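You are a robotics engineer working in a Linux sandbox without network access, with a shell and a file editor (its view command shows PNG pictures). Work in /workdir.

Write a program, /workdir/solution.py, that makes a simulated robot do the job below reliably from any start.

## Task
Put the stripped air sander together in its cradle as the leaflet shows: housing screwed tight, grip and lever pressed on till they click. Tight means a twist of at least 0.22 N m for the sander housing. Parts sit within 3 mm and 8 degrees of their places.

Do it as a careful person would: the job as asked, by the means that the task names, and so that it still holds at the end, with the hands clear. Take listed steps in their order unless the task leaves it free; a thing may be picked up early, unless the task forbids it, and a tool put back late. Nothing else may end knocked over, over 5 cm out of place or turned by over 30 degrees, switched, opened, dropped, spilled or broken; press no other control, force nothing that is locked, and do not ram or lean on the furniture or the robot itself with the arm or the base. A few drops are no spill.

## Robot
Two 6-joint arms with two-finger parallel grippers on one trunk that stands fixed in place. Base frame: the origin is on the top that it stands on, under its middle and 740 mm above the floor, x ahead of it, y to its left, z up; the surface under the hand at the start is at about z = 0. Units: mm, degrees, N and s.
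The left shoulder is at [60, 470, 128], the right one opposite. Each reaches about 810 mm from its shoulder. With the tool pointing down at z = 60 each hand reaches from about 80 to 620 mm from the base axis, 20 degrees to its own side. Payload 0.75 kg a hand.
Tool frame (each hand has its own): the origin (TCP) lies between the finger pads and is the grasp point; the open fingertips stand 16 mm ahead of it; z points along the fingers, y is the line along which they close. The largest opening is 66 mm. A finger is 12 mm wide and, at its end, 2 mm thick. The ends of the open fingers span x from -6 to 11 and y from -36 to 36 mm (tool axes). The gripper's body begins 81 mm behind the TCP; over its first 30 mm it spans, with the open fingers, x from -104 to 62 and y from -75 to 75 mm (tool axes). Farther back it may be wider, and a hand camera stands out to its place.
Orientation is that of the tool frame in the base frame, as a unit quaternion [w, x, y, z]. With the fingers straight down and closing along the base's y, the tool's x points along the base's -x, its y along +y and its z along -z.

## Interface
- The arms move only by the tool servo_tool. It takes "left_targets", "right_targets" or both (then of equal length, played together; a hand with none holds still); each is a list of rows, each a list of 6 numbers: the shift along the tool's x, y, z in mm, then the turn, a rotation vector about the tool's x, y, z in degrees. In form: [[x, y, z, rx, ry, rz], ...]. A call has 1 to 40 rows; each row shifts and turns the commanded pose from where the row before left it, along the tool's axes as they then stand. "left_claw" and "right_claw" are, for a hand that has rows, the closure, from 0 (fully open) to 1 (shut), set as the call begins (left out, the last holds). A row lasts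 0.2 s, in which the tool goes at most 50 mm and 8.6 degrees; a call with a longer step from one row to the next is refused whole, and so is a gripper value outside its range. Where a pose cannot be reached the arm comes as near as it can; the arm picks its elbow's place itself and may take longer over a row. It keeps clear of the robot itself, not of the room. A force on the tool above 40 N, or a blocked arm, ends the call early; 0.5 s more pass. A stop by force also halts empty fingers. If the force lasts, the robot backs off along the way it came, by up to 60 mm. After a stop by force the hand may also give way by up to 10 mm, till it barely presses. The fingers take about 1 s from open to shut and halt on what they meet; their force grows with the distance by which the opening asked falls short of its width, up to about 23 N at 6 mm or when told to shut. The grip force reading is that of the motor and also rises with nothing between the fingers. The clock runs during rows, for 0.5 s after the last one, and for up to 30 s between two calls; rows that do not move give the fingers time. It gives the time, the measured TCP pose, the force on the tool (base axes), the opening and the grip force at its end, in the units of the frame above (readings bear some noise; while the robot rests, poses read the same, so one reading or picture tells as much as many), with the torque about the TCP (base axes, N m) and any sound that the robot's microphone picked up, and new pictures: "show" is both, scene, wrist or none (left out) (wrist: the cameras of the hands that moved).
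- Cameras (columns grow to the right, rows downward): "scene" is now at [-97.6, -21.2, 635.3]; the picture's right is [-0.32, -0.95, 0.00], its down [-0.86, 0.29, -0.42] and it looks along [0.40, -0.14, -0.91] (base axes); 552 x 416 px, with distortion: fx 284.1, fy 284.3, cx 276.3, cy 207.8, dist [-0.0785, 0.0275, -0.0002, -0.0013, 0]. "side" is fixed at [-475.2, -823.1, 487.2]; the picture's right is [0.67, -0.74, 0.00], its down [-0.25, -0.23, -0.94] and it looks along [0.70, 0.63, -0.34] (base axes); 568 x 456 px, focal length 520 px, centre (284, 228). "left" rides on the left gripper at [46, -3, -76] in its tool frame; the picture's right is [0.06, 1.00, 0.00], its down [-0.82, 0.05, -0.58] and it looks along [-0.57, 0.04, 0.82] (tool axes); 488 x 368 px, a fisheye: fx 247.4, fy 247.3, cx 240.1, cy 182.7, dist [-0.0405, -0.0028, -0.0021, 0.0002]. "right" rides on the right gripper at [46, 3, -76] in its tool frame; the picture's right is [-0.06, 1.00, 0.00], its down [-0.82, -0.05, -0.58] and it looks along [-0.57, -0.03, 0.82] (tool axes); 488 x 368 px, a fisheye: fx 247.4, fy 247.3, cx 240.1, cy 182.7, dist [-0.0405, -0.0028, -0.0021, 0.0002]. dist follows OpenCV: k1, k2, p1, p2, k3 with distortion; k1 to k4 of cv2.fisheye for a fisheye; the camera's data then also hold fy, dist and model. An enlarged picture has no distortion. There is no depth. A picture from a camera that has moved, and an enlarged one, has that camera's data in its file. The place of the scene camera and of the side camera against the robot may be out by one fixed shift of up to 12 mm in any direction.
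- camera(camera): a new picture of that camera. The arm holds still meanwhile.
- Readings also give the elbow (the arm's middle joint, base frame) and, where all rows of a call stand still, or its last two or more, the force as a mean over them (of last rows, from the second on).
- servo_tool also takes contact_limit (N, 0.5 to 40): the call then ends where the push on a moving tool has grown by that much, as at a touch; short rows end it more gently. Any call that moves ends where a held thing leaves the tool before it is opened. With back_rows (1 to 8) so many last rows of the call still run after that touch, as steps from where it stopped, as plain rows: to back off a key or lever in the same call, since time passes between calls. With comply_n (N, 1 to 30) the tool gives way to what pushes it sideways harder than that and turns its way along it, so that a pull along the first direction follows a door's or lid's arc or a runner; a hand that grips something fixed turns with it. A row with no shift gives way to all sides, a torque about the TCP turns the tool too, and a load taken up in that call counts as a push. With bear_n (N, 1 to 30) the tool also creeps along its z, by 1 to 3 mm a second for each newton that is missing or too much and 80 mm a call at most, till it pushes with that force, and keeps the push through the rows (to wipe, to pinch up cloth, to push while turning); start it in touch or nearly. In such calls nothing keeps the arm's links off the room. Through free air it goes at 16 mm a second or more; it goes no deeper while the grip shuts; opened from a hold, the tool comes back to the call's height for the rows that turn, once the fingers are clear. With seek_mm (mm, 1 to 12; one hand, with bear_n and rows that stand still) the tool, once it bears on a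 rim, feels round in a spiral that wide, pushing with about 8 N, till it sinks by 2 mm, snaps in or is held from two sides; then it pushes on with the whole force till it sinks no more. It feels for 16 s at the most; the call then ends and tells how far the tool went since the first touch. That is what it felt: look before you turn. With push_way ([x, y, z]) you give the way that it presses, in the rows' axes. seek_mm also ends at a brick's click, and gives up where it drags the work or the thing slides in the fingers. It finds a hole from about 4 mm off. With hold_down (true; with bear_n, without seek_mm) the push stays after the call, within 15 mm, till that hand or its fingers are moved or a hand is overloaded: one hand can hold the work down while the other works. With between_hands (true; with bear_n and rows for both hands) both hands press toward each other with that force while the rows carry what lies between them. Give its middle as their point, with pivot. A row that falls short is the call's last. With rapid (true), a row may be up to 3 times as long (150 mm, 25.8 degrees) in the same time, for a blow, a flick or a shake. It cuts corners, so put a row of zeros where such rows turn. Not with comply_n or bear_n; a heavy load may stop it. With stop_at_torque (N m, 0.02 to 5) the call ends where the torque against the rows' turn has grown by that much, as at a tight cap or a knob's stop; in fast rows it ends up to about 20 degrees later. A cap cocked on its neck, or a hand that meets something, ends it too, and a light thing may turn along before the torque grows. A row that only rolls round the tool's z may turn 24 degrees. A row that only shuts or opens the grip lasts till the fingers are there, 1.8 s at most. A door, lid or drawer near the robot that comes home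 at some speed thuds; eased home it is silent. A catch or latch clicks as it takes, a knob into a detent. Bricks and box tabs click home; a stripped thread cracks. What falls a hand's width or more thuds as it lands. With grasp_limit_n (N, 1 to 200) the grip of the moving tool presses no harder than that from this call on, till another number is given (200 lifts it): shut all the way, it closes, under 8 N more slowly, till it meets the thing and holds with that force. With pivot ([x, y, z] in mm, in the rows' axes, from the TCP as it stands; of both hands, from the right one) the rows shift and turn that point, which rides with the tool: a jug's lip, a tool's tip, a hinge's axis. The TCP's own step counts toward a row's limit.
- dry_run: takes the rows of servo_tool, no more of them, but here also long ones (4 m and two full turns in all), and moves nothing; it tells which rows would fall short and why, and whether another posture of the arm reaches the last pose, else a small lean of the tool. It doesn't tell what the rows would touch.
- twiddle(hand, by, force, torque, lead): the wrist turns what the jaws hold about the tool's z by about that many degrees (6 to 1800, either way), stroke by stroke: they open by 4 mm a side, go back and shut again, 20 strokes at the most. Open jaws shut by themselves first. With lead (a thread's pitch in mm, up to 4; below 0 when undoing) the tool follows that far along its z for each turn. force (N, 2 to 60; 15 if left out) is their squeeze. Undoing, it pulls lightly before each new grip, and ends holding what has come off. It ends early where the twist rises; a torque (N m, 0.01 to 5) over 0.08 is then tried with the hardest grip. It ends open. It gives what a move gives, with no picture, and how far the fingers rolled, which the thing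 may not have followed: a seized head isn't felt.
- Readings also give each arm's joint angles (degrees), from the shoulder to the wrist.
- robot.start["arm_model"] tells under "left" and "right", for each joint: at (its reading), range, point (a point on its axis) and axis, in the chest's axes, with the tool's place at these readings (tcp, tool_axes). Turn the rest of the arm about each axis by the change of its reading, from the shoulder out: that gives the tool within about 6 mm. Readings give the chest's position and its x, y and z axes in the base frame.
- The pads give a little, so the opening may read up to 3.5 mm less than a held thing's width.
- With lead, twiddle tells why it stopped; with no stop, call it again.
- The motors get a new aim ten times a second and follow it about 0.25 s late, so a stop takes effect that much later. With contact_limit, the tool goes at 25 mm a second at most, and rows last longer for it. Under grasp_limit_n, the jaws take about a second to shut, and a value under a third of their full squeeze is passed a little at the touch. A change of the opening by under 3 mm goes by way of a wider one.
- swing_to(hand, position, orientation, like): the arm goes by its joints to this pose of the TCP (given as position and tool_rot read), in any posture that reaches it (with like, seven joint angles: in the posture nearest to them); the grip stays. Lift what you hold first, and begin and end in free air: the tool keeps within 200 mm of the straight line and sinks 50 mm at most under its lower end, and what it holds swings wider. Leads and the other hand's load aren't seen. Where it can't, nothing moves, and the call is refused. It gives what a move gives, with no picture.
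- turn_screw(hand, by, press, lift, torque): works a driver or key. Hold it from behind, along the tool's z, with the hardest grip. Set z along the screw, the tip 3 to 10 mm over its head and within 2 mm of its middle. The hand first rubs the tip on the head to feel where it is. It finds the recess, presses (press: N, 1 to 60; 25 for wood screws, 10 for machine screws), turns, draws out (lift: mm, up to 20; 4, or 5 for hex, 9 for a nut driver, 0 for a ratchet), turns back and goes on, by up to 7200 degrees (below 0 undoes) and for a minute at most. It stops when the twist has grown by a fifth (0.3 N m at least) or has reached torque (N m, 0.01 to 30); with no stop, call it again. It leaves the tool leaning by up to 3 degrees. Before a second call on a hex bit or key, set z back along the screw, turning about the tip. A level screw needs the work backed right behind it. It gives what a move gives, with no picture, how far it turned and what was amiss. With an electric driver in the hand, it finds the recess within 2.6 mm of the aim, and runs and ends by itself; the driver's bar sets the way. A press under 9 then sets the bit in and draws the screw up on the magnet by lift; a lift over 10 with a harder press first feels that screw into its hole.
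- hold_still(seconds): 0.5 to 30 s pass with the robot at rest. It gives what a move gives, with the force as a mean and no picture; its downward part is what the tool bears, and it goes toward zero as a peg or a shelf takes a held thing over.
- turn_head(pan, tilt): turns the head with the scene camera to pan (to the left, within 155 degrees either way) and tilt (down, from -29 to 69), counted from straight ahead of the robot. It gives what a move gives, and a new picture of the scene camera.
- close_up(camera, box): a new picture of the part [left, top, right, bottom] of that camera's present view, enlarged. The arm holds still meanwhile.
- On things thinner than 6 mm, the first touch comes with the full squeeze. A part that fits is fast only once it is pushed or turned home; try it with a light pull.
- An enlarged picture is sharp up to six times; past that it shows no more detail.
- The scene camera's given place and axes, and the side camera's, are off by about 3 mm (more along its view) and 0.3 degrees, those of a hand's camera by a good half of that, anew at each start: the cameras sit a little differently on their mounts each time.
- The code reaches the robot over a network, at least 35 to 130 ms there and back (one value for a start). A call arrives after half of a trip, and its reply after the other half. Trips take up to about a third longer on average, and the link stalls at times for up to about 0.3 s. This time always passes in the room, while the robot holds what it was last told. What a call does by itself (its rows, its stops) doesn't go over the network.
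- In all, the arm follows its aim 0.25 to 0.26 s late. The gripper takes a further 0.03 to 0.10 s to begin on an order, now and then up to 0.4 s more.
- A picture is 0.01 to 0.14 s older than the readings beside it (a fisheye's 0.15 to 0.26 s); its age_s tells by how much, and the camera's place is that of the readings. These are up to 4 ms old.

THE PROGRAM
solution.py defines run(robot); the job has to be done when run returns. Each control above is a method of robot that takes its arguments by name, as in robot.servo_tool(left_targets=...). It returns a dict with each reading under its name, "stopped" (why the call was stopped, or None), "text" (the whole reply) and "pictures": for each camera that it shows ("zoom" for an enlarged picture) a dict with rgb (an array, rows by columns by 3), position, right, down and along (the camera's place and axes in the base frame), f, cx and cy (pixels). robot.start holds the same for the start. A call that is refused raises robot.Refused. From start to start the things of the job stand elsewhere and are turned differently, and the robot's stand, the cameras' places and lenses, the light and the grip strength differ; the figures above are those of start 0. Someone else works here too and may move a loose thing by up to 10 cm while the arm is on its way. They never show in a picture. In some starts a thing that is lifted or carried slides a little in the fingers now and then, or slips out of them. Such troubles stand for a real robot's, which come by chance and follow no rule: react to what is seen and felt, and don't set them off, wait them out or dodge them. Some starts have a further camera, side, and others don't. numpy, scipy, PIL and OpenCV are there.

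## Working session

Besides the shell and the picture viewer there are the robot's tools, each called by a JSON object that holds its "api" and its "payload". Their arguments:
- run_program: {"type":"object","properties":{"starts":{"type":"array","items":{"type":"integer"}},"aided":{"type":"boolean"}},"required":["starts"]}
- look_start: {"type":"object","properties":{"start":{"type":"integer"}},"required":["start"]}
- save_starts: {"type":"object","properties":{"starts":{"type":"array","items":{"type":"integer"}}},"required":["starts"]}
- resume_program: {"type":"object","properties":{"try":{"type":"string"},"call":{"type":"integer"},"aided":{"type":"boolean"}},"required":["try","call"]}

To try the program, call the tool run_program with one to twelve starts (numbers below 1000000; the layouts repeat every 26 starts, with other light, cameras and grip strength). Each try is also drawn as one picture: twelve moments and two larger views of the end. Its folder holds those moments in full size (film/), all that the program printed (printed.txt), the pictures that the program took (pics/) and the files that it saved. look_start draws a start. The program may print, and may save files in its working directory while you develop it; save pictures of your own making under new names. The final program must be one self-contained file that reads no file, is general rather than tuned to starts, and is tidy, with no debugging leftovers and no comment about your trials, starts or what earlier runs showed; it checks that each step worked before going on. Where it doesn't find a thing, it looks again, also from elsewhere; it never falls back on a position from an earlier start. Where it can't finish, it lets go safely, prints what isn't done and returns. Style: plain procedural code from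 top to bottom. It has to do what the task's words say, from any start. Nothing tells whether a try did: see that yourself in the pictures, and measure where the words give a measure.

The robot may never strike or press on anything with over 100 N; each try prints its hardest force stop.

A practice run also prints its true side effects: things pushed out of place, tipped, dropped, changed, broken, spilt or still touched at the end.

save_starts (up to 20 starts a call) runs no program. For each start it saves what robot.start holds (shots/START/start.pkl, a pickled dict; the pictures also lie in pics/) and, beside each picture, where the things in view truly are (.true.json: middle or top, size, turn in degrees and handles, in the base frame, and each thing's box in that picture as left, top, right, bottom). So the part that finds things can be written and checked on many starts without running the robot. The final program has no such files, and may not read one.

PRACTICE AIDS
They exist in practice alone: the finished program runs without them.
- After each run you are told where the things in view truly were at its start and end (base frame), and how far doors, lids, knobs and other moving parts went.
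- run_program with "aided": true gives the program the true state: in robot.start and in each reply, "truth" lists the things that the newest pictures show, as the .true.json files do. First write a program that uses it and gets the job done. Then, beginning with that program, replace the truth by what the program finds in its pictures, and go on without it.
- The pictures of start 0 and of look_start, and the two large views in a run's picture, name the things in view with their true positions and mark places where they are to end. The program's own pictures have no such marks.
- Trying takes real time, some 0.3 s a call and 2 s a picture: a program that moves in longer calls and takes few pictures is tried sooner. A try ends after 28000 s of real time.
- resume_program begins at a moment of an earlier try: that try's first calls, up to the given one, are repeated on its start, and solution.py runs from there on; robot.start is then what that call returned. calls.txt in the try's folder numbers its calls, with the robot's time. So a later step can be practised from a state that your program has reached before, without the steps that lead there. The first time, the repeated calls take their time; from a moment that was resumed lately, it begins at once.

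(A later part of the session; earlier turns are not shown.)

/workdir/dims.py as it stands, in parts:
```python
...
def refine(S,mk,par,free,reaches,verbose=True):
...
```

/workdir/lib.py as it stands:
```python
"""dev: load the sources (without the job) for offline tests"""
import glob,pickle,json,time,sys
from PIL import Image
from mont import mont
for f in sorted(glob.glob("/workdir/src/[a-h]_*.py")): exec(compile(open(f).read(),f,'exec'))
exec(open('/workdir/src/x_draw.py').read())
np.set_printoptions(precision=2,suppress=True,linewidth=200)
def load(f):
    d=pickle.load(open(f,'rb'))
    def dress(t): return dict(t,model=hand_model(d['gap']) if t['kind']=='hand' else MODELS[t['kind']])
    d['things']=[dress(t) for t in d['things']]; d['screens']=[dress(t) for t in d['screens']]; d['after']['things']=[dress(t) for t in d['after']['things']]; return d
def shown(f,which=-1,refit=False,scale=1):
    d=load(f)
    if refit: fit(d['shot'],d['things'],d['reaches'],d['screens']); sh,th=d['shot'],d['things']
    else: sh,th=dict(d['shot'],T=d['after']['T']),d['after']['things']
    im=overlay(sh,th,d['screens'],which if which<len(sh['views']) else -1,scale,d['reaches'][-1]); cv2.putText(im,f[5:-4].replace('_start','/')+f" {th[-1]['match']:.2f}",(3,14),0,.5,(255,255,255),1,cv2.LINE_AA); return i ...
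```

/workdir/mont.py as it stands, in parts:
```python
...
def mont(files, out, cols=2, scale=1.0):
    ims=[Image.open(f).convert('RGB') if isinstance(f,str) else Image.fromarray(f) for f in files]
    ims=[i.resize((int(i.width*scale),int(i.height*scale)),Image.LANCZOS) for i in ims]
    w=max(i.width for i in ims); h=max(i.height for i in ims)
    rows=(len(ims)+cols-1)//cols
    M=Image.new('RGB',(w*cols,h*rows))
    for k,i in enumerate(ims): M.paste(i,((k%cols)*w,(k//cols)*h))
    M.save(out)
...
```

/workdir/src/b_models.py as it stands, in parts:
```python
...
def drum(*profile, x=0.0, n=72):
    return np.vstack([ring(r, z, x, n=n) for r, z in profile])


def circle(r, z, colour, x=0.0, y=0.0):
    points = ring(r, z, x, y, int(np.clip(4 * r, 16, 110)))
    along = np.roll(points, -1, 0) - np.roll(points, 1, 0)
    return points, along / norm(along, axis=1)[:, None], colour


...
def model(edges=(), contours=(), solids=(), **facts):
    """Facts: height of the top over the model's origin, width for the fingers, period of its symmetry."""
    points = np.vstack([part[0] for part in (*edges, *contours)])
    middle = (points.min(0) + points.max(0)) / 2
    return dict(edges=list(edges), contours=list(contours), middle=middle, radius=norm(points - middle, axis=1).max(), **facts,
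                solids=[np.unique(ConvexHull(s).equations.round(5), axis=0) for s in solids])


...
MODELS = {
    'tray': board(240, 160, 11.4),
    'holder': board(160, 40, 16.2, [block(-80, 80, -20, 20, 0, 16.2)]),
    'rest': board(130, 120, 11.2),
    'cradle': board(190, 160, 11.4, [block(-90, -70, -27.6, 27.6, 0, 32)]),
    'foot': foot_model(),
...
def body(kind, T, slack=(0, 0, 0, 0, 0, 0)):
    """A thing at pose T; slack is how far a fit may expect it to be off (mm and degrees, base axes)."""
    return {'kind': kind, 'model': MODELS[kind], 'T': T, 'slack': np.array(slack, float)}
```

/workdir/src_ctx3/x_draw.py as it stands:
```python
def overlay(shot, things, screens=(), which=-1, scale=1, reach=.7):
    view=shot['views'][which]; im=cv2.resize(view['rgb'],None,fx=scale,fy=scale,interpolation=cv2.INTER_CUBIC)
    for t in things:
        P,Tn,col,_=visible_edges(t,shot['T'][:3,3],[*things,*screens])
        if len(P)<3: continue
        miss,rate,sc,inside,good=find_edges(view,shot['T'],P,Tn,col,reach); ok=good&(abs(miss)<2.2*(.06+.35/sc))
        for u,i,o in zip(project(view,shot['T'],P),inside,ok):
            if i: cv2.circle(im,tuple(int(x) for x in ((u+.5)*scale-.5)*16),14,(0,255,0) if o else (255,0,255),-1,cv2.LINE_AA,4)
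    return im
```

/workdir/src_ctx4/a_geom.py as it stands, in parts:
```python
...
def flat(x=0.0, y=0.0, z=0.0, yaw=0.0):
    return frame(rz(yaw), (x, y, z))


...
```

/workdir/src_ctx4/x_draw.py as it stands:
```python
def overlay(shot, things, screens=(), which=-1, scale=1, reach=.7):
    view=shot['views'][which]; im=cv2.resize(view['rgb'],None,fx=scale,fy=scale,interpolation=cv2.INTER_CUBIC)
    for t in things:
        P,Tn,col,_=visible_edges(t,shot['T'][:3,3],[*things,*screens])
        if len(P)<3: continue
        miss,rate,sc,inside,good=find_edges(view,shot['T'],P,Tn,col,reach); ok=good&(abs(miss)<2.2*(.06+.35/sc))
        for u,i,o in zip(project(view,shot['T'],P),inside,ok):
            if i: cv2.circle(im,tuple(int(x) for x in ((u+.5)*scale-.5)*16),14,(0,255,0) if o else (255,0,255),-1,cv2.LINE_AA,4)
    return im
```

{"api": "run_program", "payload": {"starts": [4]}}

```text
start 4: the program ran to its end; ended at 37 s after 290 calls; force stops 0; side effects: none; picture: runs/031_start4/film.png
truly, at the start (base frame, mm): ball bearing middle [284.0, 137.0, 22.0], turned -80.0 degrees; ball bearing middle [270.0, 216.0, 22.0], turned -80.0 degrees; bronze end plate middle [256.0, 295.0, 23.0], turned -50.0 degrees; motor cylinder middle [349.0, 230.0, 29.0], turned -55.0 degrees; slotted rotor middle [363.0, 151.0, 29.0], turned -70.0 degrees; bronze end plate middle [335.0, 309.0, 23.0], turned -120.0 degrees; rotor vane middle [178.0, -194.0, 21.0], turned -96.0 degrees; rotor vane middle [175.0, -226.0, 21.0], turned -96.0 degrees; rotor vane middle [171.0, -258.0, 21.0], turned -96.0 degrees; rotor vane middle [168.0, -290.0, 21.0], turned -96.0 degrees; rotor vane middle [165.0, -321.0, 21.0], turned -96.0 degrees; sander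 housing middle [313.0, -280.0, 32.0], turned -84.0 degrees; palm grip middle [280.0, -482.0, 24.0], turned -125.0 degrees; paddle lever middle [224.0, -443.0, 36.0], turned -125.0 degrees; vane holder middle [171.0, -258.0, 9.0], turned -96.0 degrees; leaflet middle [513.0, -427.0, 133.0], turned -98.0 degrees
truly, at the end (base frame, mm): ball bearing middle [284.0, 137.0, 22.0], turned -80.0 degrees; ball bearing middle [270.0, 216.0, 22.0], turned -80.0 degrees; bronze end plate middle [256.0, 295.0, 23.0], turned -50.0 degrees; motor cylinder middle [349.0, 230.0, 29.0], turned -55.0 degrees; slotted rotor middle [363.0, 151.0, 29.0], turned -70.0 degrees; bronze end plate middle [335.0, 309.0, 23.0], turned -120.0 degrees; sander housing middle [313.0, -280.0, 32.0], turned -84.0 degrees; palm grip middle [280.0, -482.0, 24.0], turned -125.0 degrees; paddle lever middle [224.0, -443.0, 36.0], turned -125.0 degrees; lever rest middle [255.0, -465.0, 28.0], turned -125.0 degrees; leaflet middle [513.0, -427.0, 133.0], turned -98.0 degrees; vane holder middle [171.0, -258.0, 9.0], turned -96.0 degrees; motor parts board middle [310.0, 223.0, 9.0], turned -80.0 degrees
-----------------------------------------------------------------------------------------------------------------------------------------------------------------------------------------------------------------------------------------------------------------------------------------------------------------------------------------------------------------------------------------------------------------------------------------------------------------------------------------------------------------------------------------------------------------------------------------------------------------------------------------------------------------------------------------------------------------------------------------------------------------------------------------------------------------------------------------------------------------------------------------------------------------------------
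The sander is assembled.
                                                                                                                                                                                                                                                                                                                                                                                                                                                                                                                                                                                                                                                                                                                                                                                                                                                                                                                                                                                                                                                                                                                                                                                                                                                                                                                                                                                                                                                                                                                                                            
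real 77 | FAILED KeyError('told') [('park', 858), ('move', 597), ('send', 555)]
```

```bash
cd /workdir && grep -v '^ *$' runs/031_start4/printed.txt | cut -c1-600
```

```text
== step 0 at call 0 t 0
0 0 ['2, 3 body 19.0/0.0', '2, 3 body 9.0/0.0', '3 body 14.0/0.0', 'ok', 'ok', 'ok', 'ok']
0 -10 ['2, 3 body 12.0/0.0', '3 body 10.0/0.0', 'ok', 'ok', 'ok', 'ok', 'ok']
0 -20 ['2, 3 body 12.0/0.0', 'ok', 'ok', 'ok', 'ok', 'ok', 'ok']
0 -30 ['2, 3 body 10.0/0.0', 'ok', 'ok', 'ok', 'ok', 'ok', 'ok']
0 15 ['2, 3 body 29.0/0.0', '2, 3 body 20.0/0.0', '2, 3 body 11.0/0.0', '2, 3 body 3.0/0.0', '3 body 15.0/0.0', 'ok', 'ok']
30 0 ['2, 3 body 27.0/0.0', '2, 3 body 18.0/0.0', '2, 3 body 10.0/0.0', '3 body 20.0/0.0', 'ok', 'ok', 'ok']
30 -10 ['2, 3 body 23.0/0.0', '2, 3 body 12.0/0.0', '2, 3 body 4.0/0.0', 'ok', 'ok', 'ok', 'ok']
30 -20 ['2, 3 body 18.0/0.0', '2, 3 body 6.0/0.0', 'ok', 'ok', 'ok', 'ok', 'ok']
30 -30 ['2, 3 body 12.0/0.0', 'ok', 'ok', 'ok', 'ok', 'ok', 'ok']
30 15 ['2, 3 body 34.0/0.0', '2, 3 body 26.0/0.0', '2, 3 body 17.0/0.0', '2, 3 body 11.0/0.0', '3 body 21.0/0.0', '3 body 14.0/0.0', 'ok']
{'stopped': None, 'text': "right hand would fall short: row 2, 3 (row 2: the arm would meet the robot's body; short by 34.0 mm and 0.0 degrees; no clear posture reaches the last pose from here)", 'right hand would fall short': "row 2, 3 (row 2: the arm would meet the robot's body; short by 34.0 mm and 0.0 degrees; no clear posture reaches the last pose from here)", 'pictures': {}}
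{'stopped': None, 'text': 'every row is in reach', 'every row is in reach': '', 'pictures': {}}
55 0 ['2, 3 body 34.0/0.0', '2, 3 body 24.0/0.0', '2, 3 body 17.0/0.0', '2, 3 body 8.0/0.0', '3 body 15.0/0.0', 'ok', 'ok']
55 -10 ['2, 3 body 29.0/0.0', '2, 3 body 20.0/0.0', '2, 3 body 12.0/0.0', '3 body 20.0/0.0', 'ok', 'ok', 'ok']
55 -20 ['2, 3 body 27.0/0.0', '2, 3 body 18.0/0.0', '2, 3 body 8.0/0.0', '3 body 6.0/0.0', 'ok', 'ok', 'ok']
55 -30 ['2, 3 body 25.0/0.0', '2, 3 body 14.0/0.0', '3 body 19.0/0.0', 'ok', 'ok', 'ok', 'ok']
55 15 ['2, 3 body 41.0/0.0', '2, 3 body 34.0/0.0', '2, 3 body 24.0/0.0', '2, 3 body 18.0/0.0', '2, 3 body 11.0/0.0', '3 body 21.0/0.0', 'ok']
75 0 ['2, 3 body 40.0/0.0', '2, 3 body 30.0/0.0', '2, 3 body 22.0/0.0', '2, 3 body 14.0/0.0', '2, 3 body 5.0/0.0', '3 body 9.0/0.0', 'ok']
75 -10 ['2, 3 body 37.0/0.0', '2, 3 body 27.0/0.0', '2, 3 body 19.0/0.0', '2, 3 body 10.0/0.0', '3 body 20.0/0.0', 'ok', 'ok']
75 -20 ['2, 3 body 34.0/0.0', '2, 3 body 24.0/0.0', '2, 3 body 14.0/0.0', '2, 3 body 3.0/0.0', 'ok', 'ok', 'ok']
75 -30 ['2, 3 body 29.0/0.0', '2, 3 body 20.0/0.0', '2, 3 body 11.0/0.0', '3 body 20.0/0.0', 'ok', 'ok', 'ok']
75 15 ['2, 3 body 44.0/0.0', '2, 3 body 35.0/0.0', '2, 3 body 29.0/0.0', '2, 3 body 21.0/0.0', '2, 3 body 11.0/0.0', '2, 3 body 3.0/0.0', 'ok']
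90 0 ['2, 3 body 40.0/0.0', '2, 3 body 31.0/0.0', '2, 3 body 23.0/0.0', '2, 3 body 14.0/0.0', '2, 3 body 5.0/0.0', 'ok', 'ok']
90 -10 ['2, 3 body 38.0/0.0', '2, 3 body 29.0/0.0', '2, 3 body 21.0/0.0', '2, 3 body 13.0/0.0', '2, 3 body 3.0/0.0', 'ok', 'ok']
90 -20 ['2, 3 body 38.0/0.0', '2, 3 body 28.0/0.0', '2, 3 body 18.0/0.0', '2, 3 body 10.0/0.0', '3 body 14.0/0.0', 'ok', 'ok']
90 -30 ['2, 3 body 38.0/0.0', '2, 3 body 29.0/0.0', '2, 3 body 20.0/0.0', '2, 3 body 9.0/0.0', 'ok', 'ok', 'ok']
90 15 ['2, 3 body 42.0/0.0', '2, 3 body 33.0/0.0', '2, 3 body 26.0/0.0', '2, 3 body 17.0/0.0', '2, 3 body 6.0/0.0', 'ok', 'ok']
115 0 ['2, 3 body 40.0/0.0', '2, 3 body 32.0/0.0', '2, 3 body 24.0/0.0', '2, 3 body 15.0/0.0', '2, 3 body 6.0/0.0', 'ok', 'ok']
115 -10 ['2, 3 body 43.0/0.0', '2, 3 body 33.0/0.0', '2, 3 body 26.0/0.0', '2, 3 body 17.0/0.0', '2, 3 body 9.0/0.0', '3 body 14.0/0.0', 'ok']
115 -20 ['2, 3 body 44.0/0.0', '2, 3 body 35.0/0.0', '2, 3 body 27.0/0.0', '2, 3 body 18.0/0.0', '2, 3 body 11.0/0.0', '2, 3 body 4.0/0.0', 'ok']
115 -30 ['2, 3 body 45.0/0.0', '2, 3 body 38.0/0.0', '2, 3 body 32.0/0.0', '2, 3 body 26.0/0.0', '2, 3 body 18.0/0.0', '2, 3 body 10.0/0.0', 'ok']
115 15 ['2, 3 body 39.0/0.0', '2, 3 body 29.0/0.0', '2, 3 body 21.0/0.0', '2, 3 body 12.0/0.0', '3 body 20.0/0.0', 'ok', 'ok']
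140 0 ['2, 3 body 41.0/0.0', '2, 3 body 32.0/0.0', '2, 3 body 24.0/0.0', '2, 3 body 16.0/0.0', '2, 3 body 8.0/0.0', '3 body 15.0/0.0', 'ok']
140 -10 ['2, 3 body 44.0/0.0', '2, 3 body 37.0/0.0', '2, 3 body 29.0/0.0', '2, 3 body 22.0/0.0', '2, 3 body 14.0/0.0', '2, 3 body 6.0/0.0', 'ok']
140 -20 ['2, 3 body 48.0/0.0', '2, 3 body 40.0/0.0', '2, 3 body 34.0/0.0', '2, 3 body 27.0/0.0', '2, 3 body 20.0/0.0', '2, 3 body 11.0/0.0', '3 body 18.0/0.0']
140 -30 ['1, 2, 3 body 5.0/1.0', '2, 3 body 49.0/0.0', '2, 3 body 40.0/0.0', '2, 3 body 34.0/0.0', '2, 3 body 26.0/0.0', '2, 3 body 18.0/0.0', '2, 3 body 8.0/0.0']
140 15 ['2, 3 body 35.0/0.0', '2, 3 body 26.0/0.0', '2, 3 body 18.0/0.0', '2, 3 body 8.0/0.0', '3 body 5.0/0.0', 'ok', 'ok']
170 0 ['2, 3 body 31.0/0.0', '2, 3 body 21.0/0.0', '2, 3 body 13.0/0.0', '2, 3 body 3.0/0.0', 'ok', 'ok', 'ok']
170 -10 ['2, 3 body 50.0/0.0', '2, 3 body 43.0/0.0', '2, 3 body 34.0/0.0', '2, 3 body 26.0/0.0', '2, 3 body 14.0/0.0', '3 body 17.0/0.0', '3 body 10.0/0.0']
170 -20 ['1, 2, 3 body 19.0/3.0', '1, 2, 3 body 12.0/2.0', '2, 3 body 52.0/1.0', '2, 3 body 40.0/0.0', '2, 3 body 33.0/0.0', '2, 3 body 26.0/0.0', '2, 3 body 18.0/0.0']
170 -30 ['1, 2, 3 body 30.0/8.0', '1, 2, 3 body 23.0/6.0', '1, 2, 3 body 15.0/4.0', '1, 2, 3 body 11.0/3.0', '1, 2, 3 body 6.0/2.0', '2, 3 body 51.0/1.0', '2, 3 body 46.0/0.0']
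170 15 ['2, 3 body 22.0/0.0', '2, 3 body 10.0/0.0', '3 body 15.0/0.0', 'ok', 'ok', 'ok', 'ok']
------------------------------------------------------------------------------------------------------------------------------------------------------------------------------------------------------------------------------------------------------------------------------------------------------------------------------------------------------------------------------------------------------------------------------------------------------------------------------------------------------------------------------------------------------------------------------------------------------------------------
The sander is assembled.
real 77 | FAILED KeyError('told') [('park', 858), ('move', 597), ('send', 555)]
```

```bash
cd /workdir && cat sh.py mont.py | head -60; ls runs/030_start4/pics | wc -l; ls runs/030_start4/pics | tail -50 | tr '\n' ' '
```

```text
"""python3 sh.py cols scale which files... -> tmp/a.png"""
from lib import *
a=sys.argv[1:]; refit='refit' in a; mont([shown(f,int(a[2]),refit) for f in a[3:] if f!='refit'],'tmp/a.png',int(a[0]),float(a[1]))
import sys
from PIL import Image
def mont(files, out, cols=2, scale=1.0):
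    ims=[Image.open(f).convert('RGB') if isinstance(f,str) else Image.fromarray(f) for f in files]
    ims=[i.resize((int(i.width*scale),int(i.height*scale)),Image.LANCZOS) for i in ims]
    w=max(i.width for i in ims); h=max(i.height for i in ims)
    rows=(len(ims)+cols-1)//cols
    M=Image.new('RGB',(w*cols,h*rows))
    for k,i in enumerate(ims): M.paste(i,((k%cols)*w,(k//cols)*h))
    M.save(out)
if __name__=='__main__':
    mont(sys.argv[4:], sys.argv[1], int(sys.argv[2]), float(sys.argv[3]))
198
```

```bash
cd /workdir && ls runs/030_start4/pics | grep zoom.png | head -22 | tr '\n' ' '; python3 - <<'E'
import pickle,glob
from mont import mont
ims=[]
for f,k in (('runs/030_start4/f006_rest.pkl',1),('runs/030_start4/f038_lever.pkl',1),('runs/030_start4/f039_lever.pkl',1),(sorted(glob.glob('runs/030_start0/f04*_lever.pkl'))[0],1)):
    ims.append(pickle.load(open(f,'rb'))['shot']['views'][k]['rgb'])
mont(ims,'tmp/a.png',2,0.9); print(ims[0].shape)
E
```

```text
004_zoom.png 005_zoom.png 006_zoom.png 007_zoom.png 011_zoom.png 013_zoom.png 016_zoom.png 020_zoom.png 023_zoom.png 027_zoom.png 032_zoom.png 034_zoom.png 037_zoom.png 041_zoom.png 044_zoom.png 048_zoom.png 049_zoom.png 050_zoom.png 051_zoom.png 052_zoom.png 053_zoom.png 054_zoom.png (488, 488, 3)
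```

View /workdir/tmp/a.png

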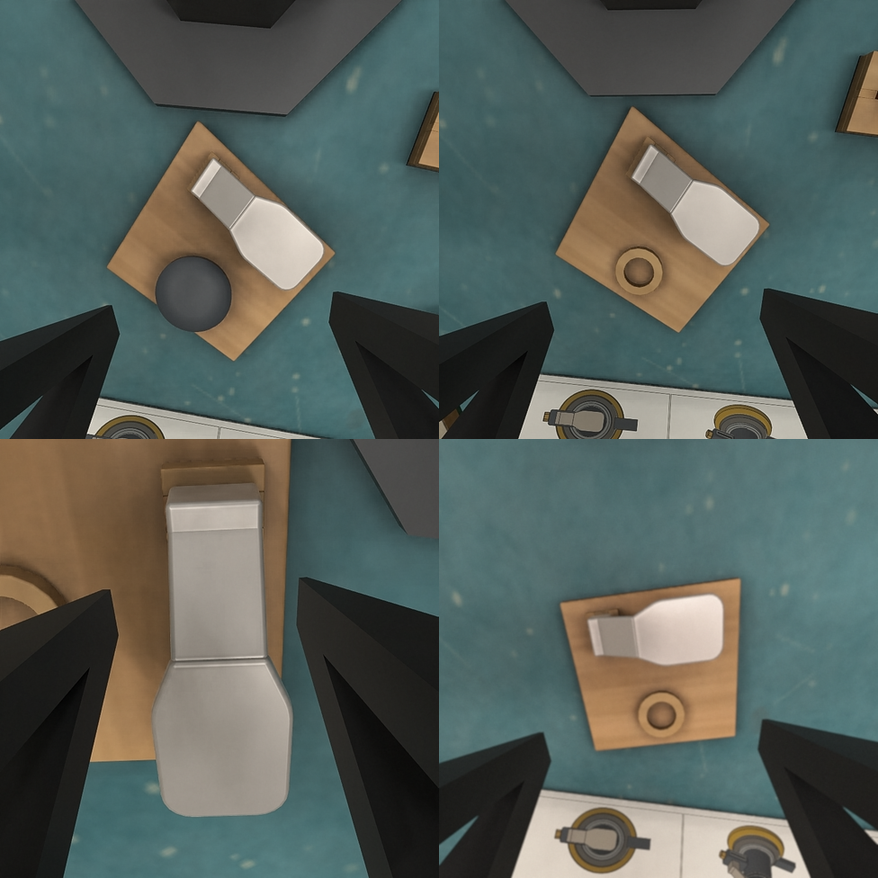

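```bash
cd /workdir && cat lib.py dims.py t24.py | cut -c1-260
```

```text
"""dev: load the sources (without the job) for offline tests"""
import glob,pickle,json,time,sys
from PIL import Image
from mont import mont
for f in sorted(glob.glob("/workdir/src/[a-h]_*.py")): exec(compile(open(f).read(),f,'exec'))
exec(open('/workdir/src/x_draw.py').read())
np.set_printoptions(precision=2,suppress=True,linewidth=200)
def load(f):
    d=pickle.load(open(f,'rb'))
    def dress(t): return dict(t,model=hand_model(d['gap']) if t['kind']=='hand' else MODELS[t['kind']])
    d['things']=[dress(t) for t in d['things']]; d['screens']=[dress(t) for t in d['screens']]; d['after']['things']=[dress(t) for t in d['after']['things']]; return d
def shown(f,which=-1,refit=False,scale=1):
    d=load(f)
    if refit: fit(d['shot'],d['things'],d['reaches'],d['screens']); sh,th=d['shot'],d['things']
    else: sh,th=dict(d['shot'],T=d['after']['T']),d['after']['things']
    im=overlay(sh,th,d['screens'],which if which<len(sh['views']) else -1,scale,d['reaches'][-1]); cv2.putText(im,f[5:-4].replace('_start','/')+f" {th[-1]['match']:.2f}",(3,14),0,.5,(255,255,255),1,cv2.LINE_AA); return im
"""dev: refine model dimensions. shots: list of dict(shot, things, screens); things sharing the same dict share a pose"""
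from lib import *
def pts(m,T,eye):
    le=apply(inv(T),eye); E=m['edges']+[contour(s,le,c) for s,c in m['contours']]
    num=np.repeat(np.arange(len(E)),[len(e[0]) for e in E])
    return apply(T,np.vstack([e[0] for e in E])),np.vstack([e[1] for e in E])@T[:3,:3].T,np.array([e[2] or (0,0,0,0) for e in E],float)[num],num
def refine(S,mk,par,free,reaches,verbose=True):
    movers=[]
    for d in S:
        for m in [d['shot'],*d['things']]:
            if not any(m is x for x in movers): movers.append(m)
    idx={id(m):len(free)+6*k for k,m in enumerate(movers)}; pri=[m['T'] for m in movers]
    slack=np.r_[[5.]*len(free),np.concatenate([m['slack'] for m in movers])]
    for reach in reaches:
        M=mk(par); Md=[mk(dict(par,**{k:par[k]+1e-4})) for k in free]; R=[];Y=[];N=[];stat={}
        for m in movers:
            if m.get('kind') in M: m['model']=M[m['kind']]
        for d in S:
            sh=d['shot']; eye=sh['T'][:3,3]
            for t in d['things']:
                P,Tn,col,num=pts(t['model'],t['T'],eye); seen=~hidden(P,eye,t,-.6)
                for o in [*d['things'],*d['screens']]:
                    if o is not t: seen&=~hidden(P,eye,o,-.3 if norm(o['T'][:2,3]-t['T'][:2,3])<3 and o['kind']!='hand' else 1.)
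                if seen.sum()<3: continue
                F=[find_edges(v,sh['T'],P[seen],Tn[seen],col[seen],reach) for v in sh['views']]
                b=np.argmax([f[2]*f[3] for f in F],0),np.arange(seen.sum()); miss,rate,sc,ins,good=(np.stack(c)[b] for c in zip(*F))
                J=np.zeros((seen.sum(),len(slack)))
                if t['kind'] in M:
                    for i,m2 in enumerate(Md):
                        Q=pts(m2[t['kind']],t['T'],eye)[0]
                        if Q.shape==P.shape and abs(Q-P).max()<.01: J[:,i]=(((Q-P)/1e-4)[seen]*rate).sum(1)
                i=idx[id(sh)]; J[:,i:i+6]=-np.c_[rate,np.radians(np.cross(P[seen]-eye,rate))]
                i=idx[id(t)]; J[:,i:i+6]=np.c_[rate,np.radians(np.cross(P[seen]-t['T'][:3,3],rate))]
                noise=.06+.35/sc; R.append(J[good]);Y.append(miss[good]);N.append(noise[good]); ok=good&(abs(miss)<2.2*noise); t['match']=ok.sum()/max(1,ins.sum())
                for e in set(num[seen]):
                    k=(num[seen]==e)&ins; s=stat.setdefault((t['kind'],int(e)),[0,0,[]]); s[0]+=ok[k].sum(); s[1]+=k.sum(); s[2]+=list(miss[k&good])
        J=np.vstack(R)*slack; y=np.concatenate(Y); noise=np.concatenate(N)
        so=np.r_[[0]*len(free),np.concatenate([between(p,m['T']) for p,m in zip(pri,movers)])]/np.maximum(slack,1e-3)*(slack>0); x=np.zeros(len(slack))
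        for w in np.geomspace(1,.25,8):
            sp=np.maximum(w*reach,1.5*noise); W=(1+((y-J@x)/sp)**2)**-2/(2*sp)**2; H=(J.T*W)@J+np.eye(len(slack)); x=np.linalg.solve(H,(J.T*W)@y-so)
        x*=slack; par=dict(par,**{k:par[k]+x[i] for i,k in enumerate(free)})
        for m in movers: m['T']=moved(m['T'],x[idx[id(m)]:][:6])
    if verbose:
        sd=np.sqrt(np.diag(np.linalg.inv(H)))*slack
        print(' '.join(f'{k}={par[k]:.2f}±{sd[i]:.2f}' for i,k in enumerate(free)))
        print(' | '.join(f'{k[0]}{k[1]} {s[0]/max(s[1],1):.2f} {np.median(s[2]) if s[2] else 0:+.2f}' for k,s in sorted(stat.items())))
    return par
def after(f):
    d=load(f); return dict(shot=dict(d['shot'],T=d['after']['T']),things=d['after']['things'],screens=d['screens'])
def ortho(shot,F,x0,x1,y0,y1,z,ppm=8,grid=5,which=-1):
    X,Y=np.meshgrid(np.arange(x0,x1,1/ppm),np.arange(y1,y0,-1/ppm)); v=shot['views'][which]
    u=project(v,shot['T'],apply(F,np.dstack([X,Y,0*X+z]))).astype(np.float32); im=cv2.remap(v['rgb'],u,None,cv2.INTER_CUBIC)
    for x in np.arange(np.ceil(x0/grid),x1/grid)*grid:
        for y in np.arange(np.ceil(y0/grid),y1/grid)*grid:
            cv2.drawMarker(im,(int(round((x-x0)*ppm)),int(round((y1-y)*ppm))),(255,0,255) if x and y else (0,255,255),0,3)
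    return im
from dims import *
def mk(p):
    half = np.array([[p['xe'], p['w'], p['zb']],[p['xe'], p['w'], p['zt']], [p['xc'], p['w'], p['zt']], [p['xr'], p['w'], p['zp']], [p['xs'], p['wp'], p['zp']],
                     *ring(p['r'], p['zp'], p['xp']+p['r'], p['wp']-p['r'], 16)[4:9]])
    outline = np.vstack([half, half[::-1] * [1, -1, 1]])
    paddle = outline[3:-3]; ramp=outline[[2,3,-4,-3]]
    top=outline[[-2,1]]
    return {'lever':model([polyline(outline[1:-1], None, 2,False),polyline(top,None,1,False),polyline(outline[[-2,-1,0,1]],None,1,False)], solids=[np.vstack([paddle, paddle - 3 * UP]),np.vstack([ramp,ramp-6*UP]),block(28,p['xe'],-12,12,6,p['zt'])],height=47, w
par=dict(xe=43.7,w=11.85,zb=6.3,zt=24.6,xc=35.7,xr=9.2,zp=47,xs=-3,wp=18.5,r=8.4,xp=-43.7)
R='runs/029_start0/'
S=[load(R+f+'_lever.pkl') for f in('f042','f043','f045','f101')]
a=dict(S[0]['after']['things'][0],slack=np.array([2,2,.3,.3,.3,2.]))
S[0]['things']=[a]; S[1]['things']=[a]; S[1]['shot']['slack']=np.array([1,1,1,.2,.2,.2])
S[2]['things'][0]['slack']=np.array([2,2,2,2,2,2.]); S[3]['things'][0]['slack']=np.array([5,5,5,8,8,8.])
S=S[:3]
par=refine(S,mk,par,['xe','w','zb','zt','xr','xs','wp','r','xp','zp'],(3,2,1.5,1,.7,.5,.5,.4,.4))
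for d in S: print(d['things'][0]['T'][:3,3],d['things'][0]['match'],turn_vector(d['things'][0]['T']))
d=S[2]; print('held',inv(d['screens'][0]['T'])@d['things'][0]['T'])
mont([overlay(d['shot'],d['things'],d['screens'],-1,1,.4) for d in S],'tmp/a.png',3,1.3)
```

```bash
cd /workdir && cat > t25.py <<'E'
from dims import *
def mk(p):
    side=drum((p['ro'],0),(p['ro'],p['h']))
    return {'collar':model([circle(p['ro'],p['h'],None),circle(p['ri'],p['h'],None)],height=p['h'],width=36,period=0)}
par=dict(ro=18,ri=10,h=8)
R='runs/030_start4/'
S=[load(R+f+'_lever.pkl') for f in('f038','f039','f040','f041')]
MODELS.update(mk(par))
g=load(R+'f035_grip.pkl')['after']['things'][0]['T']; print(g[:3,3])
c=body('collar',flat(*g[:2,3],11.2),(2,2,0,0,0,0))
a=dict(S[0]['after']['things'][0],slack=np.zeros(6))
for d in S: d['things']=[a,c]; d['shot']['slack']=np.array([1,1,1,.2,.2,.2]); d['screens']=d['screens'][:1]
par=refine(S,mk,par,['ro','ri','h'],(3,2,1.5,1,.7,.5,.5,.4,.4))
print(c['T'][:3,3],c['match'])
mont([overlay(d['shot'],d['things'],d['screens'],w,1,.4) for d,w in zip(S[:2],(1,0))],'tmp/a.png',2,1.3)
E
python3 t25.py
```

```text
[ 281.68 -475.68   13.7 ]
ro=18.34±0.09 ri=11.87±0.11 h=23.85±0.83
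collar0 0.85 -0.01 | collar1 0.94 -0.01 | lever0 0.84 -0.04 | lever1 0.85 +0.08
[ 275.9  -476.07   11.2 ] 0.1935483870967742
```

View /workdir/tmp/a.png

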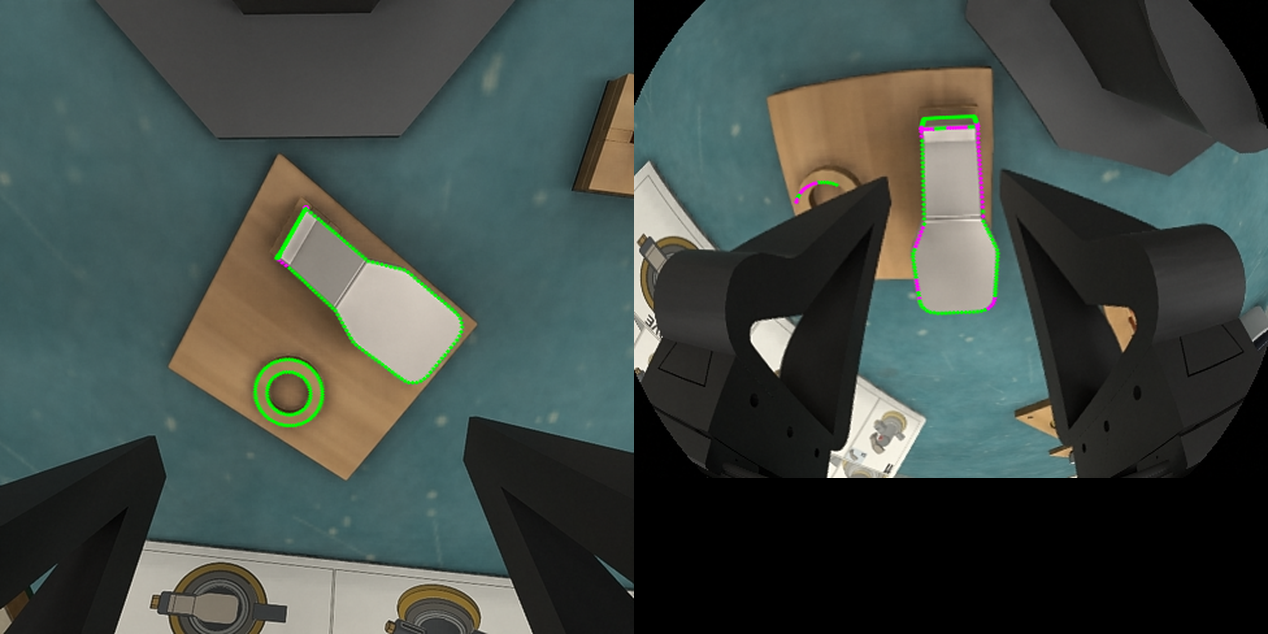

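```bash
cd /workdir && sed -i "s/par=dict(ro=18,ri=10,h=8)/par=dict(ro=19.8,ri=12.8,h=8.8)/; s/(2,2,0,0,0,0))/(.3,.3,0,0,0,0))/" t25.py && python3 t25.py
```

```text
[ 281.68 -475.68   13.7 ]
ro=19.64±0.08 ri=12.70±0.10 h=5.92±0.48
collar0 1.00 -0.01 | collar1 0.98 +0.02 | lever0 0.83 -0.03 | lever1 0.85 +0.07
[ 281.72 -476.86   11.2 ] 0.96
```

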